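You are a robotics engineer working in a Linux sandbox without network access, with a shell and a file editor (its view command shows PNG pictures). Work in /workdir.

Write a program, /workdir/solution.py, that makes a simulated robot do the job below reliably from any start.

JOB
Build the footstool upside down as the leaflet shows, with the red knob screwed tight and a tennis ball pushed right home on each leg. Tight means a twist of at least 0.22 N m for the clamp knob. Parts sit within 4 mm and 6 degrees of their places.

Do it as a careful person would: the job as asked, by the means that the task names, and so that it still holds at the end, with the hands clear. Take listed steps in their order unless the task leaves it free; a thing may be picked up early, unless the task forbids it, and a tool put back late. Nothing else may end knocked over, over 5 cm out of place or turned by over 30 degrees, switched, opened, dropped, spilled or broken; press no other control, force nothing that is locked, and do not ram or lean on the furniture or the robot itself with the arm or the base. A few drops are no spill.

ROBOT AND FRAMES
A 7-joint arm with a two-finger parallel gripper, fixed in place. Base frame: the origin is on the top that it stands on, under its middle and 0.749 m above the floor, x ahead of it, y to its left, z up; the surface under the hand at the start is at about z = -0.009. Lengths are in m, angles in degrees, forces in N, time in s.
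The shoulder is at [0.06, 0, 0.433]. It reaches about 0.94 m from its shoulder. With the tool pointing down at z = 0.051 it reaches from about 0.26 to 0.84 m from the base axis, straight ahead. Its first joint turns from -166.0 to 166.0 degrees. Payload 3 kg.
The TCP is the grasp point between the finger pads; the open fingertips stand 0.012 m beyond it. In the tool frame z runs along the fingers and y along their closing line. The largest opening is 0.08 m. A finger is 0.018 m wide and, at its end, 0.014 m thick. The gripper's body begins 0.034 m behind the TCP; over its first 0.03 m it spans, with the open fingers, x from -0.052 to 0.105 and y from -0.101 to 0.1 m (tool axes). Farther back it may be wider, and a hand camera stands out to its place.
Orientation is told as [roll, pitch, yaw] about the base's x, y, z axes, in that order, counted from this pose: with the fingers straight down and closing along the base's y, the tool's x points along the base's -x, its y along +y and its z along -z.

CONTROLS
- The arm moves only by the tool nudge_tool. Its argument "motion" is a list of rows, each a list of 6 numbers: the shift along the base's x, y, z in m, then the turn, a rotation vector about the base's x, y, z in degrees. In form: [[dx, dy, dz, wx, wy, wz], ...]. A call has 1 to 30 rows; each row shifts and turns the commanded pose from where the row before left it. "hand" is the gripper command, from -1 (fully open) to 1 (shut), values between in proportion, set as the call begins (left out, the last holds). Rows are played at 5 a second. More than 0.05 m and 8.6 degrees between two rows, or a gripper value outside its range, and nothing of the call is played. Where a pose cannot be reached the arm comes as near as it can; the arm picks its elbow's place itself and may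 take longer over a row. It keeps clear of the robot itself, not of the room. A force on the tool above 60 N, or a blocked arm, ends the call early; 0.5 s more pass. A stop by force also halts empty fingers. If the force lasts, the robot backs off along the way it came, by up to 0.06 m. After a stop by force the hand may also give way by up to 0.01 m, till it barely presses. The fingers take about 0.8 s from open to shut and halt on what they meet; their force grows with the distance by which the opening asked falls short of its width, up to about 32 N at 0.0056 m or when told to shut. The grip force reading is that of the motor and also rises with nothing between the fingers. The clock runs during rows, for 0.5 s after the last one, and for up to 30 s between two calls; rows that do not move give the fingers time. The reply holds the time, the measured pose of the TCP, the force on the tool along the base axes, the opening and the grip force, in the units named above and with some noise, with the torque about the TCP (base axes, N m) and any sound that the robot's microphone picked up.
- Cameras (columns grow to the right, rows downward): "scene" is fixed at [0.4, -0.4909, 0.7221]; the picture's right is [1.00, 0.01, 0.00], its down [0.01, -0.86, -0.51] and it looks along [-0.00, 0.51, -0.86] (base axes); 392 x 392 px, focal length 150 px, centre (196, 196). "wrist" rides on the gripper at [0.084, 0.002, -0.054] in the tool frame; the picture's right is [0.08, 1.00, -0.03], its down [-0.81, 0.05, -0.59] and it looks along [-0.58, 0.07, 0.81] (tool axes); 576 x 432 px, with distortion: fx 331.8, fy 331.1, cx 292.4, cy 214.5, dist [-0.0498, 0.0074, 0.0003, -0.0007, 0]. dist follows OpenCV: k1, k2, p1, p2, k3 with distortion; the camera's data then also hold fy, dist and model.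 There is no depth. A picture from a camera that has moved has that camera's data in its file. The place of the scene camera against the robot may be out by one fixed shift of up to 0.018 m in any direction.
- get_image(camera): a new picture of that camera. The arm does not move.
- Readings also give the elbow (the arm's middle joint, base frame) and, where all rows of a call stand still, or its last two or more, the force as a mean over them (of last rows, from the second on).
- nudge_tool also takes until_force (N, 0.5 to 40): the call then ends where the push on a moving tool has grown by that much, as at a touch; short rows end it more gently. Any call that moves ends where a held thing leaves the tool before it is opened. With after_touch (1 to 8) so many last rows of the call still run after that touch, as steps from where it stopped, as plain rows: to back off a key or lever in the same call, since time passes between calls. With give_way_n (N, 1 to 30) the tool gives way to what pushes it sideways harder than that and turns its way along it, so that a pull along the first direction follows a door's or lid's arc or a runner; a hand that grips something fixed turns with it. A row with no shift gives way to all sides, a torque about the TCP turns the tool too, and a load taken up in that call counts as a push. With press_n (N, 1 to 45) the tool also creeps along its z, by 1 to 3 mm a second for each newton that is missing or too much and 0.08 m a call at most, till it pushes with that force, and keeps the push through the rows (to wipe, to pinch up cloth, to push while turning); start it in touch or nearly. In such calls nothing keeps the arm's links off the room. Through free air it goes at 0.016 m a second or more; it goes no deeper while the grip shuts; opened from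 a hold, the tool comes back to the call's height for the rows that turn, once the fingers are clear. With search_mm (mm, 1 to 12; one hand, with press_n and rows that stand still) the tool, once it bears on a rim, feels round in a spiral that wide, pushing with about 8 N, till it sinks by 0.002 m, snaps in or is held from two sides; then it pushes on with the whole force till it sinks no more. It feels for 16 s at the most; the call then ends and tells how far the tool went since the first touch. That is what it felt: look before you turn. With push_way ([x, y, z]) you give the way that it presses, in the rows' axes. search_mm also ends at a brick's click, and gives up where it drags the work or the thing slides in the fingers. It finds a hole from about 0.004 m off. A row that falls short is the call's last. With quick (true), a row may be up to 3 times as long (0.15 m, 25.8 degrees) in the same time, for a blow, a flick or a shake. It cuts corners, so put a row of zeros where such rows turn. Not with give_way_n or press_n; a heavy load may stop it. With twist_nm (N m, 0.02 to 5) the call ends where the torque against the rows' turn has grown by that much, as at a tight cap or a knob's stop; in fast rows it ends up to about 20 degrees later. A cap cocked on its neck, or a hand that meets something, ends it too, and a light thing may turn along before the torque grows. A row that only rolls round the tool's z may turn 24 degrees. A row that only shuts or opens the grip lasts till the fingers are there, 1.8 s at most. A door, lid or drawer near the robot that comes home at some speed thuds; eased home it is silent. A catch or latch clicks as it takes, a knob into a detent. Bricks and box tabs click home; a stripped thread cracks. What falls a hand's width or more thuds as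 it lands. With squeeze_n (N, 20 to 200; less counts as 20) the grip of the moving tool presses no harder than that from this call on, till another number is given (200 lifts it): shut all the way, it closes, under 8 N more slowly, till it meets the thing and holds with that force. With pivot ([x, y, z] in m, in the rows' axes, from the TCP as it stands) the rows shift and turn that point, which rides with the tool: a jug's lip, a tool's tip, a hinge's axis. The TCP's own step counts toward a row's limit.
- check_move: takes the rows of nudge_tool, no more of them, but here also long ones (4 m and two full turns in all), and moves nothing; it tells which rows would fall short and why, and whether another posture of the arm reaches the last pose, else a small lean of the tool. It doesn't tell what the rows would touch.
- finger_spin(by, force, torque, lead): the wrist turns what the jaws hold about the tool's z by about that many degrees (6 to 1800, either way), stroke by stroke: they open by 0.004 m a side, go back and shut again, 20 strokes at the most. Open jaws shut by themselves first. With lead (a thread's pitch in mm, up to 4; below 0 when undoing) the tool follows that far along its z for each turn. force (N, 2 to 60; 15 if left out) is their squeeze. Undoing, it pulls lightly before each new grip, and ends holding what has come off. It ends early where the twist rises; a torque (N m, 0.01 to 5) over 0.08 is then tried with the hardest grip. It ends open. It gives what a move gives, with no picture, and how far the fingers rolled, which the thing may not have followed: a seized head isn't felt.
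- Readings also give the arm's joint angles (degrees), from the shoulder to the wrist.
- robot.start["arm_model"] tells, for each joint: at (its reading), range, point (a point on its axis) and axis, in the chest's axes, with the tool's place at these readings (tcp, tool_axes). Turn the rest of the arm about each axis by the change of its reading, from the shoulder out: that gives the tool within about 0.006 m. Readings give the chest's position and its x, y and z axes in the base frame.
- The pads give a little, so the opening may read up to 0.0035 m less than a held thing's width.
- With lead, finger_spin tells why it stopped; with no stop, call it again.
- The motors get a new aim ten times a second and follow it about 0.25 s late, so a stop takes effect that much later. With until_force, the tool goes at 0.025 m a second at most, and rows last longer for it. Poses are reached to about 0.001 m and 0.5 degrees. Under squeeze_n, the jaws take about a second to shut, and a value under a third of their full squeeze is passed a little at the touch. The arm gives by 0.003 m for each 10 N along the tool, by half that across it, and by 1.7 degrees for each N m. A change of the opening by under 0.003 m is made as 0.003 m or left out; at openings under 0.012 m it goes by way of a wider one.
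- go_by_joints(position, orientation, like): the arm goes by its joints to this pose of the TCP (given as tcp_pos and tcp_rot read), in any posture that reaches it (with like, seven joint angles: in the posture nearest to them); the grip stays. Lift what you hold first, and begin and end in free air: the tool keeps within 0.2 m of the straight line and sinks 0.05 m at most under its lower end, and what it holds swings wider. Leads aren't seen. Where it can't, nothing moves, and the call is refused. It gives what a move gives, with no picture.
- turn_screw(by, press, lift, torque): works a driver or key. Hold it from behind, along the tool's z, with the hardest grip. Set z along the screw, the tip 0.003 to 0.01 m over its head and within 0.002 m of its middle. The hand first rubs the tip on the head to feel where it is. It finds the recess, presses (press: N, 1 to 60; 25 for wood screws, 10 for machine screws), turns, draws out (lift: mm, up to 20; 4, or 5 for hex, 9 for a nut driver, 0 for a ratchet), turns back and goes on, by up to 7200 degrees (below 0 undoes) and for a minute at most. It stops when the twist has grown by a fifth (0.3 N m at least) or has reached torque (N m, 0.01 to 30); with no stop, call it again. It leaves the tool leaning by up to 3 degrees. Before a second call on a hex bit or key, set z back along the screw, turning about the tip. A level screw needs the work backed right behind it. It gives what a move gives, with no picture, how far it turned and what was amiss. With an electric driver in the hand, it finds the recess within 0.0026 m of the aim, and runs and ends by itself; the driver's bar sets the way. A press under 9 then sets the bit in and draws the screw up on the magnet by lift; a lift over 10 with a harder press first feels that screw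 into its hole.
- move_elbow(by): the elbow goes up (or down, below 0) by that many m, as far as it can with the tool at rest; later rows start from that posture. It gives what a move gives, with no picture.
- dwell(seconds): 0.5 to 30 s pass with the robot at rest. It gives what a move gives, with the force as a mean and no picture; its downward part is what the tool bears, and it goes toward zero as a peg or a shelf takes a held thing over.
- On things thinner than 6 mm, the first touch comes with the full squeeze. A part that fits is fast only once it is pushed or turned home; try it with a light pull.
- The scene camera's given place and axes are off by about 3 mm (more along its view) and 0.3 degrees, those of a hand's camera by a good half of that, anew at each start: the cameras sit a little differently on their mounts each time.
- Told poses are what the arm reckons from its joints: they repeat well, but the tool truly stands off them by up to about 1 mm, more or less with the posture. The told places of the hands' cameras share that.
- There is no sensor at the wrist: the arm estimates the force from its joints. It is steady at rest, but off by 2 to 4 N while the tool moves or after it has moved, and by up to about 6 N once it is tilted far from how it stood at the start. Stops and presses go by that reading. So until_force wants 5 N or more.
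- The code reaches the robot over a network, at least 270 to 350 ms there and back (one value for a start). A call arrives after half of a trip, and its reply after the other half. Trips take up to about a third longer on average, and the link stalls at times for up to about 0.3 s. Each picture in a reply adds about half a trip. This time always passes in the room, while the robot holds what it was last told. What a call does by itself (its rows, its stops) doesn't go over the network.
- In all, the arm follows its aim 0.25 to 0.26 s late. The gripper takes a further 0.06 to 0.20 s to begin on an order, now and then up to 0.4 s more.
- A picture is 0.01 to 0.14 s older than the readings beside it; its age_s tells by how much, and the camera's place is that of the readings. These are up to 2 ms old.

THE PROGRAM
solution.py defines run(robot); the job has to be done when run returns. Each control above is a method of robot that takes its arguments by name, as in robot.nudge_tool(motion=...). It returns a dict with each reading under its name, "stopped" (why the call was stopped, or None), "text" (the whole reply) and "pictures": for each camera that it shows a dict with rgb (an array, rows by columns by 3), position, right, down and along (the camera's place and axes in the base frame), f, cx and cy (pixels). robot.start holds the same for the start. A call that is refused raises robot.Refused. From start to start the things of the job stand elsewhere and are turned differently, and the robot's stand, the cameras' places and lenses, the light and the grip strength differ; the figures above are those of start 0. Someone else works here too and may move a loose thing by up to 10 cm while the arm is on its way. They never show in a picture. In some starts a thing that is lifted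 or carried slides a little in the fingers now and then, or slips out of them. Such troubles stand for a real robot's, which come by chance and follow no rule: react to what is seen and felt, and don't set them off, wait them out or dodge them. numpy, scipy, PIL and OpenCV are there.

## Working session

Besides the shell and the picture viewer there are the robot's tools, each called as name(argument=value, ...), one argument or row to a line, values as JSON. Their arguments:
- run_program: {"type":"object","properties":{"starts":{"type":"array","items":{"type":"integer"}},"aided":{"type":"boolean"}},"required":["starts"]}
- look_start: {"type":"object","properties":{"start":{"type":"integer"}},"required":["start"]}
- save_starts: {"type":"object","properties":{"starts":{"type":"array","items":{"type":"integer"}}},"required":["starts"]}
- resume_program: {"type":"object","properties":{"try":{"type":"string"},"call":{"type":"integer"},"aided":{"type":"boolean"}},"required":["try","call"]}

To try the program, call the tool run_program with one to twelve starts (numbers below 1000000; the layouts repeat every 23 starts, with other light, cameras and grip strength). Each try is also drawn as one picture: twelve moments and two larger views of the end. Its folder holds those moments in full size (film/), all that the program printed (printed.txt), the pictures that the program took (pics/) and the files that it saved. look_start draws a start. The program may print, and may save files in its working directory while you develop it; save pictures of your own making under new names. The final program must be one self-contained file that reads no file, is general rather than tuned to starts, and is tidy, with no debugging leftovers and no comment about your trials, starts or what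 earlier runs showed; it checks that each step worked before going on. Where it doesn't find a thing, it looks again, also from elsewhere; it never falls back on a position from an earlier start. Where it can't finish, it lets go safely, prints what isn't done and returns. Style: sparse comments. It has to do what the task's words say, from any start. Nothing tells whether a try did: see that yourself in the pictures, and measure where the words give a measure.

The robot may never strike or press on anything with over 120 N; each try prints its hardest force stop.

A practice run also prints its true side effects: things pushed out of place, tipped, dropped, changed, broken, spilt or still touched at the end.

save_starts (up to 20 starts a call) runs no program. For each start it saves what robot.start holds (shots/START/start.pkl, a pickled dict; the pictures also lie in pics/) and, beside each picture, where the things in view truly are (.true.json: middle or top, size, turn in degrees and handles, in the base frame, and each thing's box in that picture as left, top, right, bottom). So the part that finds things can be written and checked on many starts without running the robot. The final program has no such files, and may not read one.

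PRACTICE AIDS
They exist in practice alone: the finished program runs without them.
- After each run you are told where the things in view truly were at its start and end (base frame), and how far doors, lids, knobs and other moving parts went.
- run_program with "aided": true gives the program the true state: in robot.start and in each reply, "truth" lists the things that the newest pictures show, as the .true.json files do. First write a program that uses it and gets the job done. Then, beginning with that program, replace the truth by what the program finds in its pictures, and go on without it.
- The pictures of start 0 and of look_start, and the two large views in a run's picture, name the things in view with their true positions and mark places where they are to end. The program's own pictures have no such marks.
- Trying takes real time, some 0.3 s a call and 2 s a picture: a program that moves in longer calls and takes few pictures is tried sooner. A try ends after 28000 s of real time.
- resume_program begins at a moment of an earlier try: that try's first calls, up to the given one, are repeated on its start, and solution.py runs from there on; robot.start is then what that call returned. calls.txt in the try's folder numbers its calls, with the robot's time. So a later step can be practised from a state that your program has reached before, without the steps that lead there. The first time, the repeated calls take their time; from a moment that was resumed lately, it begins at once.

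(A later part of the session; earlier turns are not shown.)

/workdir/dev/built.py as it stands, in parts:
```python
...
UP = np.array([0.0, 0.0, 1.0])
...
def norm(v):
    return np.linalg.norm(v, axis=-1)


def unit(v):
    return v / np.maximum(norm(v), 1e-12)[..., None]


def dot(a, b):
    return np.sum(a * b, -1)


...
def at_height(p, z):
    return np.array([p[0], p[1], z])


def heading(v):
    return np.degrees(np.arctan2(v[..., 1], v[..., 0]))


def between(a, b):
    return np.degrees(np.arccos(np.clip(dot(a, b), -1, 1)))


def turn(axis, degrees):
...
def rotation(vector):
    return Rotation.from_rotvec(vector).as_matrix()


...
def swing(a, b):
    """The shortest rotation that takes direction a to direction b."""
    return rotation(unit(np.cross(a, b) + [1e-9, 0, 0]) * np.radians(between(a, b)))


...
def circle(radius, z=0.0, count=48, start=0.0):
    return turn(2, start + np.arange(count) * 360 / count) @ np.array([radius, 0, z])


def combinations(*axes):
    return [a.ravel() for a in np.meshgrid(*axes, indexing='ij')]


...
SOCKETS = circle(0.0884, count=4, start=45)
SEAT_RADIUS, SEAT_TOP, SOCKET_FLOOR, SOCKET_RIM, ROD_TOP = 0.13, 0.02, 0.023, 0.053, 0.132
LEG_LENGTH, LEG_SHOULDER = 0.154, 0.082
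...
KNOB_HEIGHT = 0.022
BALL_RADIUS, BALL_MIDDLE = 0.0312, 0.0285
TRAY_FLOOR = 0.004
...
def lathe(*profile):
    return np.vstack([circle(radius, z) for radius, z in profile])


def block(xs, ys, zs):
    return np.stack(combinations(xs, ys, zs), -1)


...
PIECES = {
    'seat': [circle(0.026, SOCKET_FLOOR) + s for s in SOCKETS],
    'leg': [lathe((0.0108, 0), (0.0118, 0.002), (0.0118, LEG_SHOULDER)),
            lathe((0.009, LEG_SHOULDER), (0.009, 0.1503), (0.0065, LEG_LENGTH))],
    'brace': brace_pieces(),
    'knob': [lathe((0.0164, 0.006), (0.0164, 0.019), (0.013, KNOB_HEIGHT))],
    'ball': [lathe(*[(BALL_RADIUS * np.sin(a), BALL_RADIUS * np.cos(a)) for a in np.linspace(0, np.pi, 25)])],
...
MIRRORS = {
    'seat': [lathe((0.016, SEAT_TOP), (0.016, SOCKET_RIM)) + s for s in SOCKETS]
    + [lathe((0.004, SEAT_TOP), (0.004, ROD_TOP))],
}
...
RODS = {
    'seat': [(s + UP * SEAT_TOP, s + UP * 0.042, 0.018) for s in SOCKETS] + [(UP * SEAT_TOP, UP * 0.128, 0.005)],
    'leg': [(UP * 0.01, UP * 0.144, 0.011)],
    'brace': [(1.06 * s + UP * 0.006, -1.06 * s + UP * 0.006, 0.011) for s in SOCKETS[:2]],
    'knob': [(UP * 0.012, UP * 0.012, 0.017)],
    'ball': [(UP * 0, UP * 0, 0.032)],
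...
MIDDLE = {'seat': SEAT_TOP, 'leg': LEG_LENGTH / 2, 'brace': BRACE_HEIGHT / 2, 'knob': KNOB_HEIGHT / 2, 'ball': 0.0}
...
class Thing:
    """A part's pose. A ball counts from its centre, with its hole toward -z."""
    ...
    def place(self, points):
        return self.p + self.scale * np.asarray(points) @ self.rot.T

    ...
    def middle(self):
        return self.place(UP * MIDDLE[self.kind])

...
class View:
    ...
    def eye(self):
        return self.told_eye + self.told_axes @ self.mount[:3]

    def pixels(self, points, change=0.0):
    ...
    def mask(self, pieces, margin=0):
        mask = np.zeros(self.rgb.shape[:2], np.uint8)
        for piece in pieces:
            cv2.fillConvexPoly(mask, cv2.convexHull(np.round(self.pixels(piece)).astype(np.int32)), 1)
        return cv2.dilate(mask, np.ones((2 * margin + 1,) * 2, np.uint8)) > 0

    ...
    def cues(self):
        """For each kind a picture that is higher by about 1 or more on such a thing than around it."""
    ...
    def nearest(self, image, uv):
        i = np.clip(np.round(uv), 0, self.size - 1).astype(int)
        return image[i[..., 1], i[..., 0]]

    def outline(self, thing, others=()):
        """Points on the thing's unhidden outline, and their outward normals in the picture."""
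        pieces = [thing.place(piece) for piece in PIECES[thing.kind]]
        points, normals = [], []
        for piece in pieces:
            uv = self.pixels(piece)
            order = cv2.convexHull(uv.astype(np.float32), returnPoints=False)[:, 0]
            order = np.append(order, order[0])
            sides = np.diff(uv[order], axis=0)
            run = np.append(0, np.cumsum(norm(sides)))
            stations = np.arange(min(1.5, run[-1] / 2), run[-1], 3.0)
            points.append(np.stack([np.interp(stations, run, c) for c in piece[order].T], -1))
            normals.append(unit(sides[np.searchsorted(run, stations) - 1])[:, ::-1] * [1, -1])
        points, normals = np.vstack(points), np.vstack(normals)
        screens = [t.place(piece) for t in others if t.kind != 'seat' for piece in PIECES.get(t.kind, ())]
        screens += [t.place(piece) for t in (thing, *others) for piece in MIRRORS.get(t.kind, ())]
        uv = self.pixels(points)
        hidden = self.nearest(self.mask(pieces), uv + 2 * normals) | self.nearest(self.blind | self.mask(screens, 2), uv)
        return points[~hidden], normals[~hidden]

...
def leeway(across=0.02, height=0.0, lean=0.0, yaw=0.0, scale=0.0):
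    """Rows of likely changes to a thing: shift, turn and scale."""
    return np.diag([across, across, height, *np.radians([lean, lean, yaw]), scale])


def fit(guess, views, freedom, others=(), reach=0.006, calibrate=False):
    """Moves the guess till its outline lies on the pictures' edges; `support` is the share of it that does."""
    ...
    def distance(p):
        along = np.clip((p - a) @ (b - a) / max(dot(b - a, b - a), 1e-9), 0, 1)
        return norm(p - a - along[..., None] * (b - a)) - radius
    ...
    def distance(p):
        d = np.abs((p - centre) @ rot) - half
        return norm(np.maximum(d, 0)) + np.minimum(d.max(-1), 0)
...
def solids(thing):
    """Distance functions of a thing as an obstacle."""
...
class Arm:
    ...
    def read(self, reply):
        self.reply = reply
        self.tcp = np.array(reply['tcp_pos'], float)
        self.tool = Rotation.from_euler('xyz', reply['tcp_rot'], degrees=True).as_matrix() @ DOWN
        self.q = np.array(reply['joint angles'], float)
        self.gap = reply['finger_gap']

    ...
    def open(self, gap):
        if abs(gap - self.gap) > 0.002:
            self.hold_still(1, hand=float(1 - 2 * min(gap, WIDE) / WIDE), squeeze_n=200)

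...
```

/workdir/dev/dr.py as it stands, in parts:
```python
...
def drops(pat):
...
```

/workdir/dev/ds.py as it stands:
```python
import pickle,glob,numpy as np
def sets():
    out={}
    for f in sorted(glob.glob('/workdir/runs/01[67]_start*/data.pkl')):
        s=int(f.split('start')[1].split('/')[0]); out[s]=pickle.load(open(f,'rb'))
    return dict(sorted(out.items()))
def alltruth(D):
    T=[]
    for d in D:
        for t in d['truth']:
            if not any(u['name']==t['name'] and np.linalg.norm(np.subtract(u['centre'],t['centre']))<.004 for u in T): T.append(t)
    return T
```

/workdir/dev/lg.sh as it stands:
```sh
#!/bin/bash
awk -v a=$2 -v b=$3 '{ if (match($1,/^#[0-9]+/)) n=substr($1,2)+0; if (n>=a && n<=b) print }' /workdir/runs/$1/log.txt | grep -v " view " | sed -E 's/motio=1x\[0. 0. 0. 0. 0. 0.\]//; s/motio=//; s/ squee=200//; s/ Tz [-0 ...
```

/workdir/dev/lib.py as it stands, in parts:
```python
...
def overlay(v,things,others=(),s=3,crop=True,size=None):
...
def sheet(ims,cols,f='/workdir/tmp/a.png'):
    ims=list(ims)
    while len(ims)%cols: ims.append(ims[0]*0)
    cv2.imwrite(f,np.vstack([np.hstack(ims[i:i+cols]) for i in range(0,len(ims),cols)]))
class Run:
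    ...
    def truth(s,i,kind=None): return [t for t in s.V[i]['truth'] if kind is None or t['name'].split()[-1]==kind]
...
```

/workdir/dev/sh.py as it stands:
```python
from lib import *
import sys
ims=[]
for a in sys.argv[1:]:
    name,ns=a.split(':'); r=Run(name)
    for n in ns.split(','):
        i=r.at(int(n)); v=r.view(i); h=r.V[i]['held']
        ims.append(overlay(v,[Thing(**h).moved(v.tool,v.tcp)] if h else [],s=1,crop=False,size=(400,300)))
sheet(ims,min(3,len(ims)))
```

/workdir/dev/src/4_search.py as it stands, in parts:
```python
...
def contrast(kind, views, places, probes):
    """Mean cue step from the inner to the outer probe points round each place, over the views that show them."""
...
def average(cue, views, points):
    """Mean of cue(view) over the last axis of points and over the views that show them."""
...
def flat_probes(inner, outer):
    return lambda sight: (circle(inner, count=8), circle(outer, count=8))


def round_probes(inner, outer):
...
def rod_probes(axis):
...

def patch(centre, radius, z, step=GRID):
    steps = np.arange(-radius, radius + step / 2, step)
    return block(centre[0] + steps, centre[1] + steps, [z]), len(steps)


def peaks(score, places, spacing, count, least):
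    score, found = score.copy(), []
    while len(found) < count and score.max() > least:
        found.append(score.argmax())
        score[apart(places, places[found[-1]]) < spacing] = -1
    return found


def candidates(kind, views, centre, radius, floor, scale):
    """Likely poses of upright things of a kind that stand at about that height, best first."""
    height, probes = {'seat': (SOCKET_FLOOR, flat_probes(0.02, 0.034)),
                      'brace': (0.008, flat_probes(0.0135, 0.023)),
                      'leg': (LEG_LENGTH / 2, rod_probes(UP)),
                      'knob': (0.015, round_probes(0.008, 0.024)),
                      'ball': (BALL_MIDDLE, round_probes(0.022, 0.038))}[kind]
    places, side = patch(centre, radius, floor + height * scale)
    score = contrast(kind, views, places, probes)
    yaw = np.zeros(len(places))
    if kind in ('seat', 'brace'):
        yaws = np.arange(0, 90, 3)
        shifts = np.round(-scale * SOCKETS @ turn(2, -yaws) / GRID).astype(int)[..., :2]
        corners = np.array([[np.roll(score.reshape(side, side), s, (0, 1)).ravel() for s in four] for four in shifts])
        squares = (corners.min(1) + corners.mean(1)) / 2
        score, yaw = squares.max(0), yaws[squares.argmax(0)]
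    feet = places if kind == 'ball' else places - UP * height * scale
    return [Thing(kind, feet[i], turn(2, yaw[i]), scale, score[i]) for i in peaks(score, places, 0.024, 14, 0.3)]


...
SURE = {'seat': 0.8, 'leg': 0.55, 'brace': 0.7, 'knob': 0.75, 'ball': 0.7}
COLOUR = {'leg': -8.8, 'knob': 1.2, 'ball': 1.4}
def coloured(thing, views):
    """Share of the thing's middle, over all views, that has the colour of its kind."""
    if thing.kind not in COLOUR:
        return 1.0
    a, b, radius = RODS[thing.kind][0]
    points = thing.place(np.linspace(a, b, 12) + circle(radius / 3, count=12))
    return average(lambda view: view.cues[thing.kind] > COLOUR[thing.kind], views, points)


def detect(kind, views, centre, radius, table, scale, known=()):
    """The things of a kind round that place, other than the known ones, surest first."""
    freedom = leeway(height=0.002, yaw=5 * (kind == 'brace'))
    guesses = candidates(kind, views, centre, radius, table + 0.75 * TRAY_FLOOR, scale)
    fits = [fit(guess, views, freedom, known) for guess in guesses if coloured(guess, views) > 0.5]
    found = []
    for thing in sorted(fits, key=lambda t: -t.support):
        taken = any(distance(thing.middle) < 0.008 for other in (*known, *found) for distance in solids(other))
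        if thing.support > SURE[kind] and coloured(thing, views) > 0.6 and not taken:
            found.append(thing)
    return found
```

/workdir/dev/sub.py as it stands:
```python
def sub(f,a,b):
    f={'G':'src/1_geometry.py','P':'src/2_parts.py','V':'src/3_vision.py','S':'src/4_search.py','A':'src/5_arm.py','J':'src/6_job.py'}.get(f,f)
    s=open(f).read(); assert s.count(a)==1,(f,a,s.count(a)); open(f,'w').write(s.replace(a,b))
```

View /workdir/tmp/b.png

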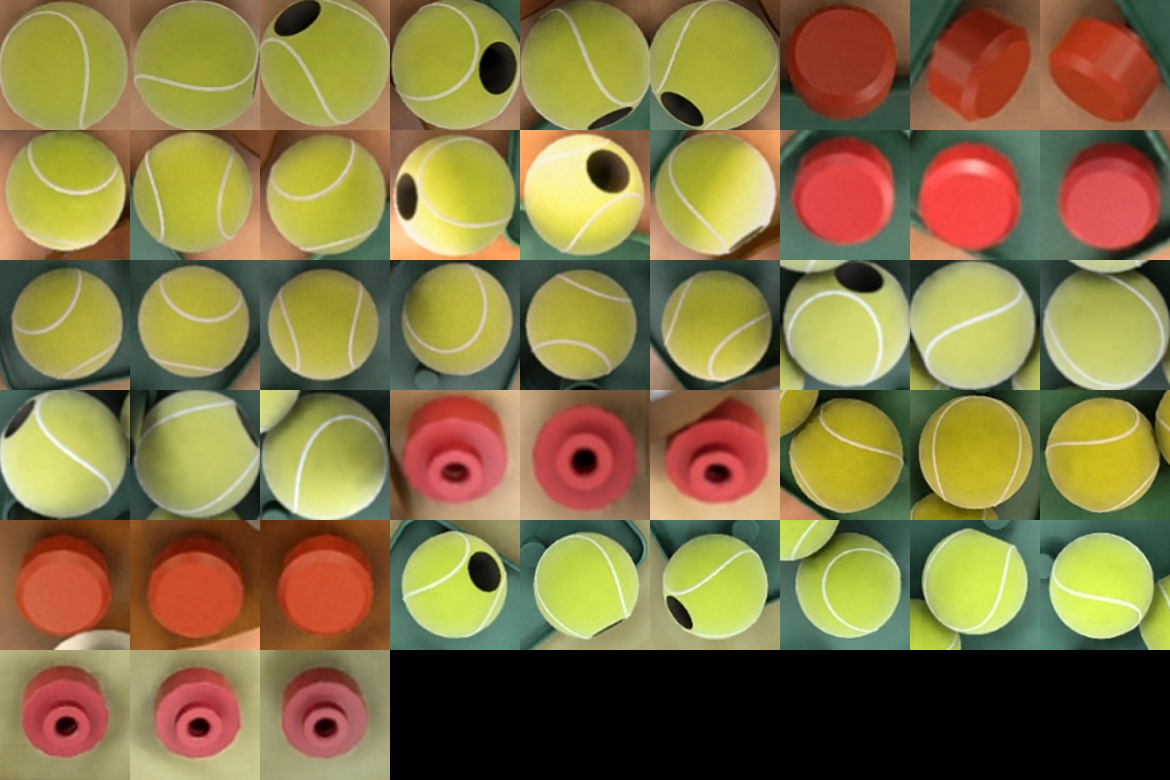

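View /workdir/tmp/a.png

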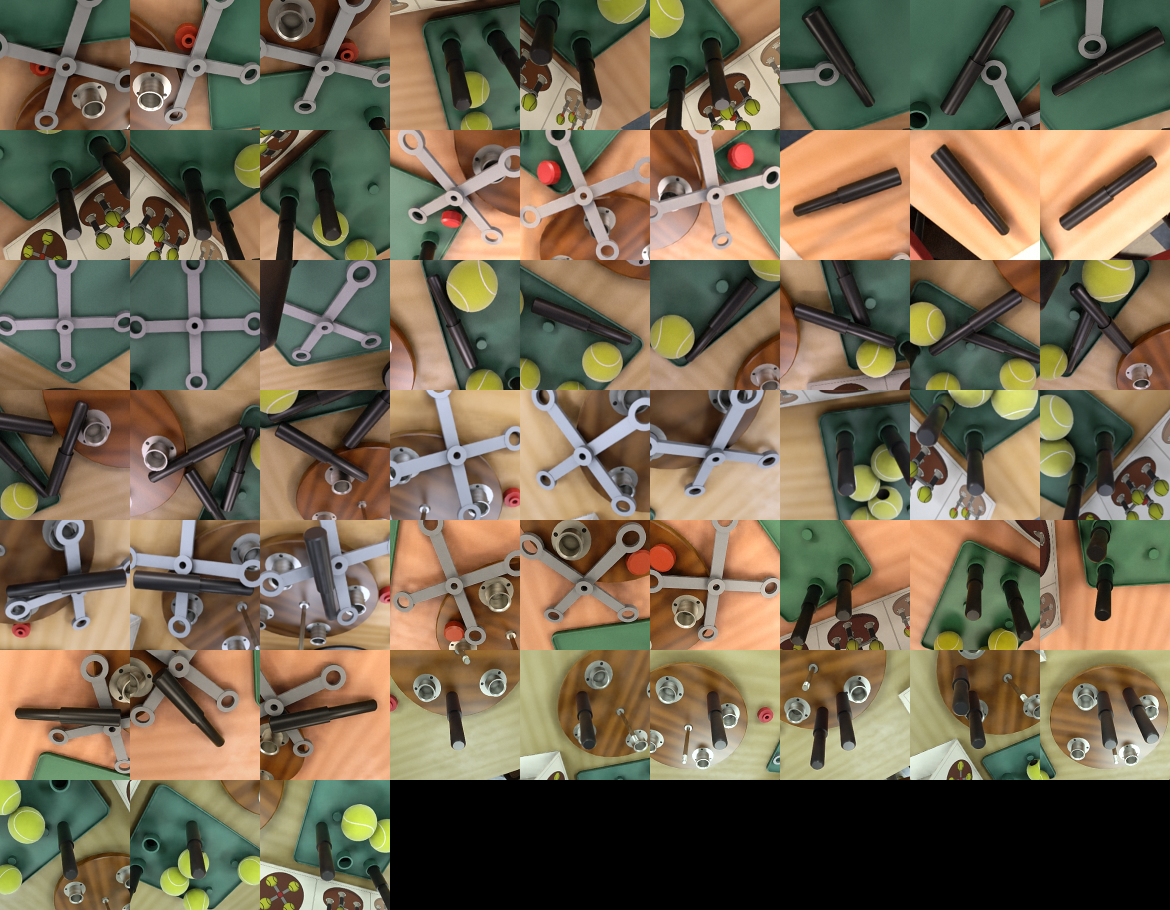

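```bash
cd /workdir/dev && ./lg.sh 027_start4 152 163 140; echo; python3 - <<'E'
from lib import *
r=Run('027_start13'); last=None
for i,v in enumerate(r.V):
    for t in v['truth']:
        if t['name']=='brace tray' and t['centre']!=last: print(v['n'],t['centre'],t['yaw']); last=t['centre']
        if t['name']=='brace tray': ln=v['n']
E
grep -n -E "DROP|SETBACK" ../runs/027_start13/log.txt | cut -c1-80;  grep -B1 -E "DROP|SETBACK" ../runs/027_start13/log.txt | grep -o "^  #[0-9]*" | tr '\n' ' '
```

```text
 #152 go_by [93 13 -76 162 43 19 51] -> [406.9 34.5 187. ] [0.1 0.2 -74.9] F [0.5 1.2 2.4] gap 79.4 
LATER [{'name': 'clamp knob', 'centre': [0.427, 0.003, 0.008], 'size': [0.033, 0.033, 0.022], 'yaw': -72.0, 'tilt': 180, 'foot_top_z': [-0.0
 #154 go_by [-13 -7 -1 166 0 31 -179] -> [359.6 -72.8 209.9] [-0.1 -9.9 165.2] F [-1.7 0.6 1.7] gap 79.4 
 #156 go_by [74 -6 -66 164 -28 39 -191] -> [347.5 35. 191.1] [0. -19.9 -134.9] F [-1.2 -0.7 2.3] gap 79.4 
 FOUND leg [348.3 -131.9 0.9] s0.88 tool [-0.6 -0.6 -0.6] tilt 0.0/0
 FOUND leg [299. -209.6 -0.1] s0.64 tool [-1. -0.3 0.6] tilt 0.0/0
 FOUND brace [267.5 -62. 0.7] s0.94 tool [-0.4 -0.4 -0. ] tilt 0.0/0
 #158 go_by [15 -1 -17 166 14 14 -105] -> [408.3 -15.9 196.2] [-1.2 -3.6 89.5] F [-0.1 0.9 0.6] gap 79.4 
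 #159 go_by [-40 3 29 168 55 -10 -18] -> [378.1 -158.1 201.8] [4.5 -15.6 -50.5] F [0.2 1. 0.7] gap 79.4 
 #160 go_by [-40 29 29 168 55 -10 -18] -> [313.2 -103.4 109.8] [1.4 0.8 -50.1] F [-0.9 0.4 6. ] gap 79.4 passed its limit at 78 N (the readi
SETBACK the arm was the force on the tool passed its limit at 78 N (the readings are from after the stop); the commanded pose is now the mea
 #161 nudge 3x[0. 0. 50. ] -> [312.6 -103. 159.1] [1. 1.5 -50.1] F [-0.4 1.3 -0.9] gap 79.4 
 #162 go_by [66 1 -70 170 67 15 -20] -> [335.4 -50.9 166.9] [11.7 6.7 -49.4] F [-0.9 -0.5 -0.3] gap 79.4 
 #163 go_by [18 -9 -35 166 34 26 -78] -> [385.8 -70.7 217.8] [13.3 -13.1 28.4] F [0.7 -0.2 2.4] gap 79.4 

65 [0.292, -0.095, 0.008] -132.0
176 [0.437, -0.169, 0.091] -62.0
181 [0.438, -0.209, 0.008] -68.0
215 [0.437, -0.21, 0.008] -68.0
110:DROP ball [577.5 223.2 191.2] 0.65
146:DROP ball [539.6 168.4 223.8] 0.96
184:DROP knob [ 422.8 -105.7   84.7] 0.13
226:DROP brace [472.7  -7.7 167. ] 2.03
266:DROP leg [550.  -98.4 143.2] 0.23
313:DROP leg [591.7 -23.4 159.8] 1.51
336:SETBACK the leg is no longer there
  #81   #110   #141   #176   #210   #251 
```

```bash
cd /workdir/dev && ./lg.sh 027_start13 156 180 150; python3 sh.py 027_start13:165,171,176 027_start4:155,157
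```

```text
LATER [{'name': 'clamp knob', 'centre': [0.425, -0.103, 0.009], 'size': [0.033, 0.033, 0.022], 'yaw': -63.0, 'tilt': 0, 'foot_top_z': [-0.002, 0.02]}]
 #157 go_by [-34 -5 0 161 16 52 13] -> [302. -123.6 215.3] [-0.1 30. -60.2] F [0.8 -1.2 -1.6] gap 79.8 
 #159 go_by [-28 3 22 157 -13 40 -190] -> [382.2 -43.9 189.8] [0.1 -19.9 -164.8] F [-0.3 -1.2 -0.9] gap 79.8 
 FOUND leg [364.8 -158.5 -7.5] s0.60 tool [2.5 0.7 4.8] tilt 0.0/0
 FOUND brace [264.1 -69.1 -3.9] s0.98 tool [0.9 0.1 2.3] tilt 0.0/0
 FOUND knob [426.6 -102.6 -3. ] s1.00 tool [1.8 0.1 0.4] tilt 0.0/0
 #161 go_by [-25 -23 19 157 -13 40 -190] -> [450.2 -75.1 350.8] [16.7 0.5 -167.5] F [-0.2 -1.7 -1. ] gap 79.8 
 #162 go_by [-33 -5 24 162 21 15 -105] -> [446.8 -84.6 240.7] [-8.7 -4. 76. ] F [0.4 -0.8 -0.9] gap 79.8 
 #163 go_by [-41 13 28 167 55 -10 -20] -> [347.2 -144.5 152.1] [2.4 -7.8 -49. ] F [-1.1 -0.2 -0.8] gap 79.8 
 #164 go_by [-41 31 28 167 55 -10 -20] -> [271.1 -76.3 69.4] [-0.2 9.9 -49. ] F [0. 0.7 -1. ] gap 79.8 
 #166 nudge hand=-0.55 -> [271.4 -76.5 69.7] [-0.2 9.9 -49. ] F [0.1 0.6 -1. ] gap 61.9 
 #167 nudge 1x[0.3 -0. 0.5 ] -> [271.4 -76.5 69.7] [-0.2 9.9 -49. ] F [0.2 0.6 -1.1] gap 61.9 
 #168 nudge 13x[-6.9 7.9 -59.2 ] until=8 -> [265.1 -69.3 11.6] [-0.1 9.8 -49. ] F [0.9 0.1 -0.5] gap 61.9 row 13: 
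 #169 nudge 1x[-0.7 0.2 -1.2 0.2 0.1 0. ] -> [264.7 -69.5 11.6] [0. 10.2 -48.9] F [3.6 0.1 2. ] gap 61.9 
 #170 nudge hand=1.0 -> [264.4 -68.6 11.6] [0. 10. -48.8] F [2.4 1.1 4. ] gap 42.0 
 #171 nudge 7x[0. 0. 65. ] -> [264.1 -69.3 75.6] [0. 10. -48.8] F [-0.3 0.9 -3.5] gap 42.0 
 HELD brace [264.3 -69.6 60.4] s0.98 tool [-3.1 0.7 1.6] tilt 0.0/0
 #173 nudge 5x[50.4 -47.7 48.8 -8.1 -8.7 0.1] -> [314. -117.5 123.8] [1. -1.6 -48.8] F [0.5 0.3 -3.8] gap 42.0 
 #174 nudge 12x[153.6 105.1 47. 6.1 -3.8 40.1] -> [467.5 -12.5 171.3] [8.2 -1.2 -9.1] F [-1. -2.3 -1.5] gap 42.0 
 #175 nudge 1x[3.1 3.7 2.4 -0. 0. 1.3] -> [470.7 -8.5 174.4] [8.4 -1. -7.5] F [0.1 -1.2 -1.5] gap 42.0 
DROP brace [472.7 -7.7 167. ] 2.03
 #177 nudge 4x[19.2 19.6 20.8 0.2 4.2 -0. ] hand=-0.25 -> [489.8 11.8 194.5] [8.1 3.1 -7.3] F [0.5 -0.9 -1.7] gap 49.8 ['thud']
 #178 nudge hand=-1.0 -> [489.8 11.7 194.5] [8.1 3.1 -7.3] F [0.5 -1. -1.8] gap 79.8 
 #179 nudge 10x[0. 0. 0. ] -> [489.8 11.7 194.5] [8.1 3.1 -7.3] F [0.5 -1. -1.8] gap 79.8 
 #180 go_by [-13 -18 0 161 0 38 -73] -> [417.2 -84.9 298.5] [-0.2 0.1 60. ] F [0.1 -0.7 -2.3] gap 79.8 
```

View /workdir/tmp/a.png

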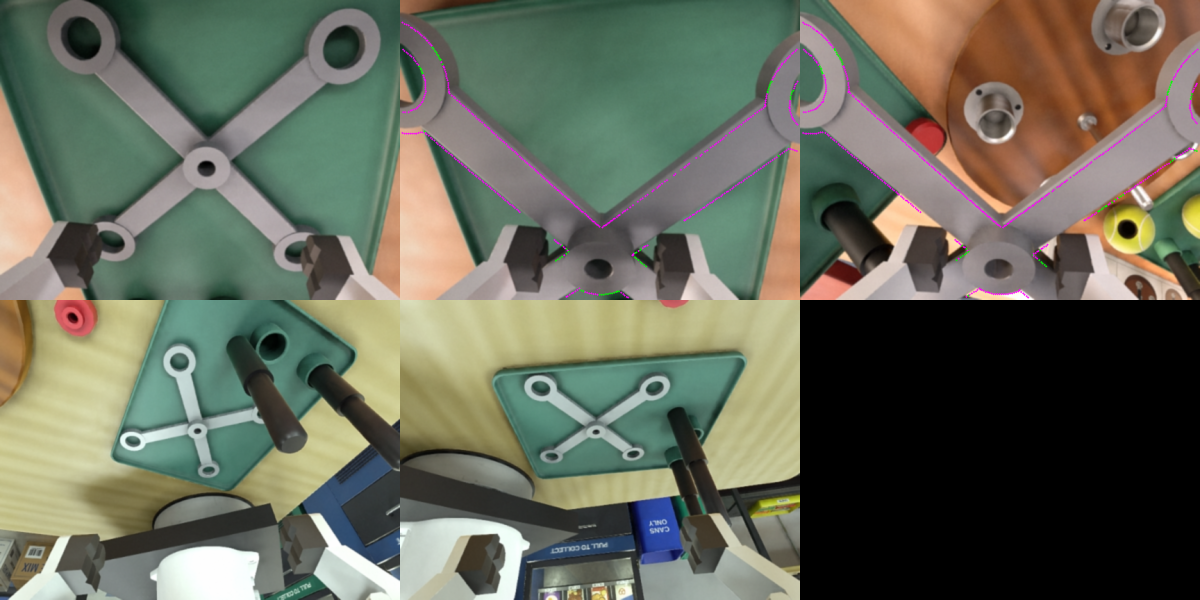

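```bash
cd /workdir/dev
python3 - <<'E'
import re,glob,numpy as np
for f in sorted(glob.glob('/workdir/runs/02[4-7]*/log.txt')):
    out=[]; cur=None
    for l in open(f):
        if 'hand=1.0' in l: cur=None
        m=re.search(r'HELD (\w+) .* tool \[(.*?)\] tilt ([\d.]+)/(\d+)',l)
        if m:
            e=np.array(m[2].split(),float)
            if cur is None: cur=[m[1][:2]]; out.append(cur)
            cur.append((e[0],e[2],int(m[4])-float(m[3])))
        if 'left the tool' in l: out.append(['SLIP'])
    s=''
    for c in out:
        if len(c)==1: s+=' SLIP'; continue
        a=np.array(c[-1]); s+=f' {c[0]}({a[0]:.0f},{a[1]:.0f},{a[2]:.0f})' if (np.abs(a)>[1.9,2.4,1.2]).any() else ' .'
    print(f[14:-8],s)
E
```

```text
024_start0  . .
024_start1  . . le(2,0,2) . . . . . . .
024_start14  le(-2,0,1) . le(2,0,2) le(-4,-0,4)
024_start2  . . le(2,-1,2) le(-1,-3,1) . . . . . .
024_start21  . . . . br(1,2,-0) . . . . .
024_start3  . . . . br(2,0,-0) . . . . .
024_start5  . . . . . . . . . .
024_start6  . .
024_start8  .
024_start9  . .
025_start0  . . . . . .
025_start10  . le(0,-5,-0) . . . SLIP br(0,-3,0) kn(-1,1,35) . . . .
025_start11  . . . . br(1,1,4) . . . . .
025_start13  . . . . br(2,1,-0) . . . . .
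025_start15  . . . . . . . . . .
025_start4  . . . . . . . . . .
025_start7  . . . . . . . . . .
025_start8  . . SLIP le(-2,0,1) le(-2,0,2) .
026_start18  . . . . . SLIP
027_start11  . . . . . . le(-0,-30,-0)
027_start13  . . . br(-3,2,0) . .
027_start19  . . br(-3,-1,-0) . . .
027_start20  . . kn(-2,-0,2) . . .
027_start22  . . . . . .
027_start4  . . . . . .
```

```bash
cd /workdir/dev && python3 - <<'E'
from sub import sub
sub('G',"""def combinations(""","""def sphere(count):
    \"\"\"Evenly spread directions.\"\"\"
    i = np.arange(count)
    return turn(2, 137.508 * i) @ turn(1, np.degrees(np.arccos(1 - 2 * i / (count - 1)))) @ UP


def combinations(""")
sub('G',"""    return rotation(unit(np.cross(a, b) + [1e-9, 0, 0]) * np.radians(between(a, b)))""",
"""    return rotation(unit(np.cross(a, b) + [1e-9, 0, 0]) * np.radians(between(a, b))[..., None])""")
sub('P',"""(0.013, KNOB_HEIGHT))],""","""(0.013, KNOB_HEIGHT)), lathe((0.008, 0), (0.008, 0.006))],""")
sub('V',"""        screens = [t.place(piece) for t in others if t.kind != 'seat' for piece in PIECES.get(t.kind, ())]
        screens += [t.place(piece) for t in (thing, *others) for piece in MIRRORS.get(t.kind, ())]
        uv = self.pixels(points)
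        hidden = self.nearest(self.mask(pieces), uv + 2 * normals) | self.nearest(self.blind | self.mask(screens, 2), uv)
""","""        uv = self.pixels(points)
        hidden = self.nearest(self.mask(pieces), uv + 2 * normals) | self.nearest(self.screened(thing, others), uv)
""")
sub('V',"""    def outline(self""","""    def screened(self, thing, others):
        screens = [t.place(piece) for t in others if t.kind != 'seat' for piece in PIECES.get(t.kind, ())]
        screens += [t.place(piece) for t in (thing, *others) for piece in MIRRORS.get(t.kind, ())]
        return self.blind | self.mask(screens, 2)

    def outline(self""")
s=open('src/4_search.py').read()
s=s[:s.index('def detect(')]+'''def tumbled(kind, views, centre, radius, table, scale):
    """Likely poses of things of a kind that lie anyhow."""
    places = np.vstack([patch(centre, radius, table + z, 0.005)[0] for z in np.arange(0.01, 0.07, 0.008)])
    if kind == 'brace':
        rings = places[peaks(contrast(kind, views, places, PROBES[kind]), places, 0.024, 14, 0.25)]
        a, b, c = (rings[i] for i in combinations(*[np.arange(len(rings))] * 3))
        normals = unit(np.cross(b - a, c - b))
        sides = np.array([norm(b - a), norm(c - b), norm(c - a) / np.sqrt(2)]) - scale * norm(SOCKETS[0] - SOCKETS[1])
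        squares = np.flatnonzero((np.abs(sides).max(0) < 0.01) & (normals[:, 2] > 0.7))
        rots = np.stack([unit(b - a), np.cross(normals, unit(b - a)), normals], -1)
        return [Thing(kind, (a[i] + c[i]) / 2 - 0.007 * normals[i], rots[i], scale) for i in squares]
    places = places[average(lambda view: view.cues[kind] > COLOUR[kind], views, places[:, None]) > 0.6]
    if not len(places):
        return []
    if kind == 'leg':
        axes = np.vstack([circle(np.cos(a), np.sin(a), 30)[:15] for a in (0, 0.22, -0.22)])
        scores = np.array([contrast(kind, views, places, rod_probes(axis)) for axis in axes])
        poses = [(places[i], sign * axes[scores[:, i].argmax()])
                 for i in peaks(scores.max(0), places, 0.015, 10, 0.25) for sign in (1, -1)]
    else:
        poses = [(places[i], axis) for i in peaks(contrast(kind, views, places, PROBES[kind]), places, 0.03, 5, 0.3)
                 for axis in (sphere(16) if kind == 'knob' else [UP])]
    return [Thing(kind, p - scale * MIDDLE[kind] * axis, swing(UP, axis), scale) for p, axis in poses]


def bore_shown(knob, views):
    """Near 1 if the dark bore shows where the knob's underside faces a camera, near -1 if it does not."""
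    votes = []
    for view in views:
        if dot(unit(knob.p - view.eye), knob.axis) > 0.5:
            bore, rim = (view.nearest(view.rgb[..., 0], view.pixels(knob.place(circle(r)))) for r in (0.002, 0.007))
            votes.append(1 if bore.min() < 0.6 * np.median(rim) else -1)
    return sum(votes) / max(len(votes), 1)


def with_hole(ball, views, others):
    """Turns the ball's pose till its seam and its hole lie where the pictures show them."""
    skin, bare, dark, seam = sphere(6000), [], [], []
    for view in views:
        points = ball.p + ball.scale * BALL_RADIUS * skin
        uv = view.pixels(points)
        shown = (dot(skin, unit(view.eye - points)) > 0.4) & ~view.nearest(view.screened(ball, others), uv)
        if shown.sum() > 100:
            colour, ground = (view.nearest(image, uv[shown]) for image in (view.rgb, cv2.medianBlur(view.rgb.astype('u1'), 9)))
            bare.append(skin[shown][::8])
            dark.append((colour[:, 1] < 0.35 * np.percentile(colour[:, 1], 70))[::8])
            seam.append(skin[shown][np.argsort((ground[:, 2] + 30.0) / (colour[:, 2] + 30))[:shown.sum() // 20]])
    if not seam:
        return ball
    bare, dark, seam = np.vstack(bare), np.concatenate(dark), np.vstack(seam)
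    rots = (swing(UP, sphere(500))[:, None] @ turn(2, np.arange(0, 180, 10))).reshape(-1, 3, 3)
    for width in (0.1, 0.05, 0.03):
        x, y, z = np.moveaxis(seam @ rots, -1, 0)
        score = np.exp(-((x * y + 0.067 * z - 0.217 * z ** 3) / width) ** 2).sum(1)
        score += (rots[:, :, 2] @ bare.T < -0.93) @ (4.0 * dark - 2)
        ball = replace(ball, rot=rots[score.argmax()])
        rots = rotation(block(*[np.linspace(-width, width, 7)] * 3)) @ ball.rot
    return ball if ball.tilt > 10 else replace(ball, rot=np.eye(3))


def detect(kind, views, centre, radius, table, scale, known=(), anyhow=False):
    """The things of a kind round that place, other than the known ones, surest first."""
    guesses = [(guess, leeway(height=0.002, yaw=5 * (kind == 'brace')), 0.05)
               for floor in [0.75 * TRAY_FLOOR] + [SEAT_TOP] * anyhow
               for guess in candidates(kind, views, centre, radius, table + floor, scale)]
    if anyhow:
        freedom = leeway(height=0.01, lean=20 * (kind != 'ball'), yaw=20 * (kind != 'ball'))
        guesses += [(guess, freedom, 0.0) for guess in tumbled(kind, views, centre, radius, table, scale)]
    fits = []
    for guess, freedom, favour in guesses:
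        if coloured(guess, views) > 0.5:
            thing = fit(guess, views, freedom, known, reach=0.006 if favour or kind == 'knob' else 0.01)
            fits.append((thing.support + favour + (kind == 'knob' and 0.2 * bore_shown(thing, views)), thing))
    found = []
    for _, thing in sorted(fits, key=lambda pair: -pair[0]):
        taken = any(distance(thing.middle) < 0.004 for other in (*known, *found) for distance in solids(other))
        if thing.support > SURE[kind] and coloured(thing, views) > 0.6 and not taken:
            found.append(thing)
    return found
'''
open('src/4_search.py','w').write(s)
sub('S',"""    height, probes = {'seat': (SOCKET_FLOOR, flat_probes(0.02, 0.034)),
                      'brace': (0.008, flat_probes(0.0135, 0.023)),
                      'leg': (LEG_LENGTH / 2, rod_probes(UP)),
                      'knob': (0.015, round_probes(0.008, 0.024)),
                      'ball': (BALL_MIDDLE, round_probes(0.022, 0.038))}[kind]
""","""    height = {'seat': SOCKET_FLOOR, 'brace': 0.008, 'leg': LEG_LENGTH / 2, 'knob': 0.015, 'ball': BALL_MIDDLE}[kind]
""")
sub('S',"    score = contrast(kind, views, places, probes)\n","    score = contrast(kind, views, places, PROBES[kind])\n")
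sub('S',"def patch(","""PROBES = {'seat': flat_probes(0.02, 0.034), 'brace': flat_probes(0.0135, 0.023), 'leg': rod_probes(UP),
          'knob': round_probes(0.009, 0.024), 'ball': round_probes(0.022, 0.038)}


def patch(""")
sub('S',"circle(radius / 3, count=12))","circle(radius * (0.33 if thing.kind == 'leg' else 0.6), count=12))")
E
cat > t12.py <<'E'
from dr import *
import time
ims=[]
for d in drops('02[67]*'):
    if d['kind'] not in sys.argv[1:] or not d['near']: continue
    r=d['r']; T=d['T']; c=np.array(T['centre']); s=f"{r.name[9:]:3}{d['kind']} tilt {T['tilt']:3}"
    for key,cen,rad in (('wide',at_height(d['at'],0),.3),('near',c+.01,.14)):
        V=[r.view(i) for i in d[key]]; t0=time.process_time()
        F=detect(d['kind'],V,cen,rad,r.seat.p[2],r.k,[r.seat,r.leaflet],True)
        TT=[np.array(t['centre']) for i in d['wide']+d['near'] for t in r.truth(i,d['kind'])]+[c]
        false=[f'{f.support:.2f}' for f in F if min(norm(f.middle-x) for x in TT)>.012]
        t=min(F,key=lambda t:norm(t.middle-c),default=None)
        if t and norm(t.middle-c)<.03:
            if t.kind=='ball': t=with_hole(t,V,[f for f in F if f is not t])
            s+=f" | {np.round((t.middle-c)*1e3).astype(int)} tilt {t.tilt:.0f} az {heading(t.axis):.0f} s{t.support:.2f}"
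            if key=='near': ims+=[overlay(v,[t],size=(130,130)) for v in V]
        else: s+=' | MISSED'
        s+=f" {'FALSE '+str(false) if false else ''} {time.process_time()-t0:.0f}s"
    print(s,flush=True)
sheet(ims,9)
E
python3 t12.py ball knob
```

```text
18 ball tilt   0 | [ 1  1 -1] tilt 0 az 0 s0.97  2s | [ 1  1 -1] tilt 0 az 0 s0.93  2s
18 ball tilt 166 | [1 1 1] tilt 167 az 37 s0.83  2s | [0 1 2] tilt 166 az 28 s0.91  2s
18 ball tilt   0 | [ 0  1 -1] tilt 0 az 0 s0.89  2s | [ 0  0 -1] tilt 0 az 0 s0.87  2s
11 ball tilt 107 | [-2  1  0] tilt 107 az 26 s0.90  3s | [-2  0  0] tilt 108 az 26 s0.96  1s
11 ball tilt 138 | [1 0 1] tilt 139 az -152 s0.98  2s | [1 0 1] tilt 139 az -152 s0.97  1s
11 knob tilt  50 | [-1  1  0] tilt 49 az 50 s0.99  2s | [-1  1  0] tilt 48 az 50 s0.97  1s
13 ball tilt   0 | [ 1  0 -2] tilt 0 az 0 s0.97  2s | [ 1  0 -2] tilt 0 az 0 s0.96  2s
13 ball tilt 122 | [1 0 1] tilt 121 az 30 s0.90  3s | [0 0 0] tilt 122 az 31 s0.86  2s
13 knob tilt   0 | [ 2  0 -1] tilt 0 az 0 s1.00  3s | [ 2  0 -1] tilt 0 az 0 s0.99  1s
19 ball tilt   0 | [ 1 -1 -2] tilt 0 az 0 s0.84  1s | [ 1 -1 -1] tilt 0 az 0 s0.82  1s
19 ball tilt  32 | [ 2 -1 -3] tilt 30 az -167 s0.72  2s | [ 2 -1 -4] tilt 30 az -168 s0.75  1s
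20 ball tilt 106 | MISSED  1s | MISSED  1s
20 ball tilt  92 | [ 0 -1  2] tilt 90 az 80 s0.73  1s | [ 0 -1  1] tilt 91 az 79 s0.71  1s
20 knob tilt 180 | [1 0 0] tilt 176 az 145 s0.99  2s | [1 0 0] tilt 178 az 77 s0.90  1s
22 ball tilt  60 | MISSED  2s | MISSED  2s
22 knob tilt   0 | [-1  0 -1] tilt 0 az 0 s0.96  5s | [0 0 0] tilt 0 az 0 s0.94  2s
4  ball tilt 126 | [ 0 -1  1] tilt 125 az -46 s0.73  3s | [0 0 1] tilt 125 az -46 s0.75  2s
4  ball tilt  72 | [ 0 -2  0] tilt 71 az 63 s0.83  2s | [ 0 -2  1] tilt 73 az 62 s0.84  2s
4  knob tilt 180 | [ 0 -1  0] tilt 178 az 91 s1.00  2s | [ 0 -1  0] tilt 178 az 95 s0.99  2s
```

```bash
cd /workdir/dev && python3 - <<'E'
from sub import sub
sub('S',"'ball': 0.7}","'ball': 0.5}")
sub('S',"distance(thing.middle) < 0.004 for","distance(thing.middle) < RODS[kind][0][2] / 2\n                    for")
E
python3 t12.py ball | grep -E "^2|FALSE|MISS"; python3 t12.py leg brace
```

```text
20 ball tilt 106 | [ 2 -1 -1] tilt 107 az -158 s0.63  2s | [ 2 -1  0] tilt 107 az -160 s0.58  2s
20 ball tilt  92 | [ 0 -1  2] tilt 90 az 80 s0.73  2s | [ 0 -1  1] tilt 91 az 79 s0.70  2s
22 ball tilt  60 | [-2 -2 -2] tilt 65 az 56 s0.65  3s | [-1 -2 -2] tilt 60 az 55 s0.64  2s
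18 leg tilt  86 | [1 1 0] tilt 86 az 155 s0.77 FALSE ['0.78', '0.56', '0.58', '0.58'] 5s | [0 1 1] tilt 86 az 155 s0.86  2s
11 brace tilt  10 | [-1  1 -1] tilt 10 az -142 s0.92  5s | [ 0  0 -1] tilt 10 az -143 s0.96  4s
11 leg tilt   0 | MISSED  5s | [-1  0 -1] tilt 0 az 0 s0.68  5s
11 leg tilt  90 | MISSED  6s | [ 0  1 -4] tilt 94 az 147 s0.79  4s
11 leg tilt   0 | [0 0 0] tilt 0 az 0 s0.72  6s | [0 0 0] tilt 0 az 0 s0.71  6s
13 brace tilt  18 | [ 1  0 -2] tilt 19 az -103 s0.97  5s | [ 1  0 -1] tilt 19 az -102 s0.98  3s
13 leg tilt  90 | [2 0 0] tilt 90 az 39 s1.00  3s | MISSED  3s
19 brace tilt   0 | [ 1 -1  0] tilt 0 az 0 s0.96  6s | [ 1  0 -1] tilt 0 az 0 s0.92  3s
19 leg tilt  90 | MISSED FALSE ['0.89', '0.83', '0.83', '0.71', '0.65'] 8s | MISSED FALSE ['0.64'] 4s
19 leg tilt  76 | MISSED FALSE ['0.84', '0.84', '0.70', '0.67', '0.59'] 8s | MISSED FALSE ['0.71'] 7s
19 leg tilt  85 | MISSED FALSE ['0.60'] 8s | [ 1 -1  0] tilt 85 az -80 s0.86  4s
20 brace tilt  24 | [ 0  0 -1] tilt 24 az -17 s0.92  3s | [ 0 -1 -1] tilt 25 az -17 s0.95  4s
20 leg tilt   0 | MISSED  5s | [ 0 -1  0] tilt 0 az 0 s0.58  5s
20 leg tilt  91 | MISSED FALSE ['0.86', '0.62', '0.59'] 2s | [0 0 0] tilt 91 az -155 s0.92  2s
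22 brace tilt  12 | [0 0 0] tilt 12 az 99 s0.99  3s | [0 0 0] tilt 12 az 100 s0.98  2s
22 leg tilt   0 | MISSED  3s | [0 0 0] tilt 0 az 0 s0.72  3s
22 leg tilt 104 | [-22   4  17] tilt 95 az 79 s0.64 FALSE ['0.64', '0.60'] 3s | [0 0 0] tilt 104 az 67 s0.96  2s
4  leg tilt   0 | [-1 -1  0] tilt 0 az 0 s0.95 FALSE ['0.94', '0.91', '0.79', '0.66', '0.60', '0.62', '0.57'] 3s | [ 0 -1  1] tilt 0 az 0 s0.94  1s
4  leg tilt   0 | [-1 -1  0] tilt 0 az 0 s0.87 FALSE ['0.66', '0.63'] 4s | [ 0 -1  0] tilt 0 az 0 s0.92  1s
4  leg tilt   0 | [ 0 -2  1] tilt 0 az 0 s0.97 FALSE ['0.72', '0.64', '0.63', '0.63', '0.58'] 4s | [ 1 -2  1] tilt 0 az 0 s0.94 FALSE ['0.80'] 2s
```

```bash
cd /workdir/dev && cat > t13.py <<'E'
from dr import *
D=[d for d in drops('02[67]*') if d['kind']=='leg' and d['near']]
ims=[]
for a in sys.argv[1:]:
    d=D[int(a[1:])]; r=d['r']; c=np.array(d['T']['centre'])
    key,cen,rad=('wide',at_height(d['at'],0),.3) if a[0]=='w' else ('near',c+.01,.14)
    V=[r.view(i) for i in d[key]]
    F=detect('leg',V,cen,rad,r.seat.p[2],r.k,[r.seat,r.leaflet],True)
    print(a,[(round(f.support,2),round(f.tilt),round(1e3*(f.middle[2]-r.seat.p[2])),round(coloured(f,V),2)) for f in F],[v.nearest(v.rgb,v.pixels(c)).round() for v in V])
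    for v in V[:2]:
        im=np.clip(v.rgb,0,255).astype('u1')[...,::-1].copy()
        for f in F:
            u=v.pixels(f.place([[0,0,0],[0,0,.154]])).astype(int); cv2.line(im,tuple(u[0]),tuple(u[1]),(255,0,255),1); cv2.putText(im,f'{f.support*100:.0f}',tuple(u[1]),0,.7,(0,255,255),2)
        ims.append(cv2.resize(im,(300,225),interpolation=cv2.INTER_AREA))
sheet(ims,4)
E
python3 t13.py w0 w2 n4 w5 n5 n6 w12 n14 | sed 's/np.float64//g; s/, dtype=float32//g; s/array//g'
```

```text
w0 [((0.74), 0, 82, (0.94)), ((0.78), 102, 68, (1.0)), ((0.77), 86, 16, (0.72)), ((0.56), 0, 99, (0.75)), ((0.58), 91, 11, (0.92)), ((0.58), 85, 33, (0.92))] [([72., 70., 70.]), ([49., 47., 47.]), ([48., 45., 44.])]
w2 [] [([44., 40., 39.]), ([36., 33., 29.]), ([75., 71., 69.])]
n4 [] [([58., 52., 52.]), ([43., 37., 36.]), ([61., 51., 49.])]
w5 [((0.89), 0, 97, (0.86)), ((0.83), 0, 79, (1.0)), ((0.83), 0, 80, (0.88)), ((0.73), 0, 80, (0.97)), ((0.71), 74, 33, (0.83)), ((0.65), 0, 97, (1.0))] [([52., 48., 52.]), ([54., 50., 52.]), ([63., 57., 61.])]
n5 [((0.64), 0, 97, (1.0))] [([26., 23., 24.]), ([40., 36., 40.]), ([42., 38., 40.])]
n6 [((0.71), 0, 96, (1.0)), ((0.67), 0, 81, (1.0))] [([91., 83., 91.]), ([47., 41., 45.]), ([50., 44., 46.])]
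w12 [((0.95), 0, 99, (0.97)), ((0.94), 0, 80, (1.0)), ((0.91), 0, 97, (1.0)), ((0.79), 0, 97, (1.0)), ((0.69), 0, 80, (0.9)), ((0.66), 96, 14, (0.83)), ((0.6), 0, 97, (0.91)), ((0.62), 69, 43, (1.0)), ((0.57), 87, 64, (0.78))] [([39., 35., 31.]), ([45., 37., 28.]), ([35., 28., 26.])]
n14 [((0.94), 0, 80, (0.97)), ((0.8), 0, 99, (1.0))] [([26., 30., 21.]), ([40., 36., 30.]), ([38., 38., 32.])]
```

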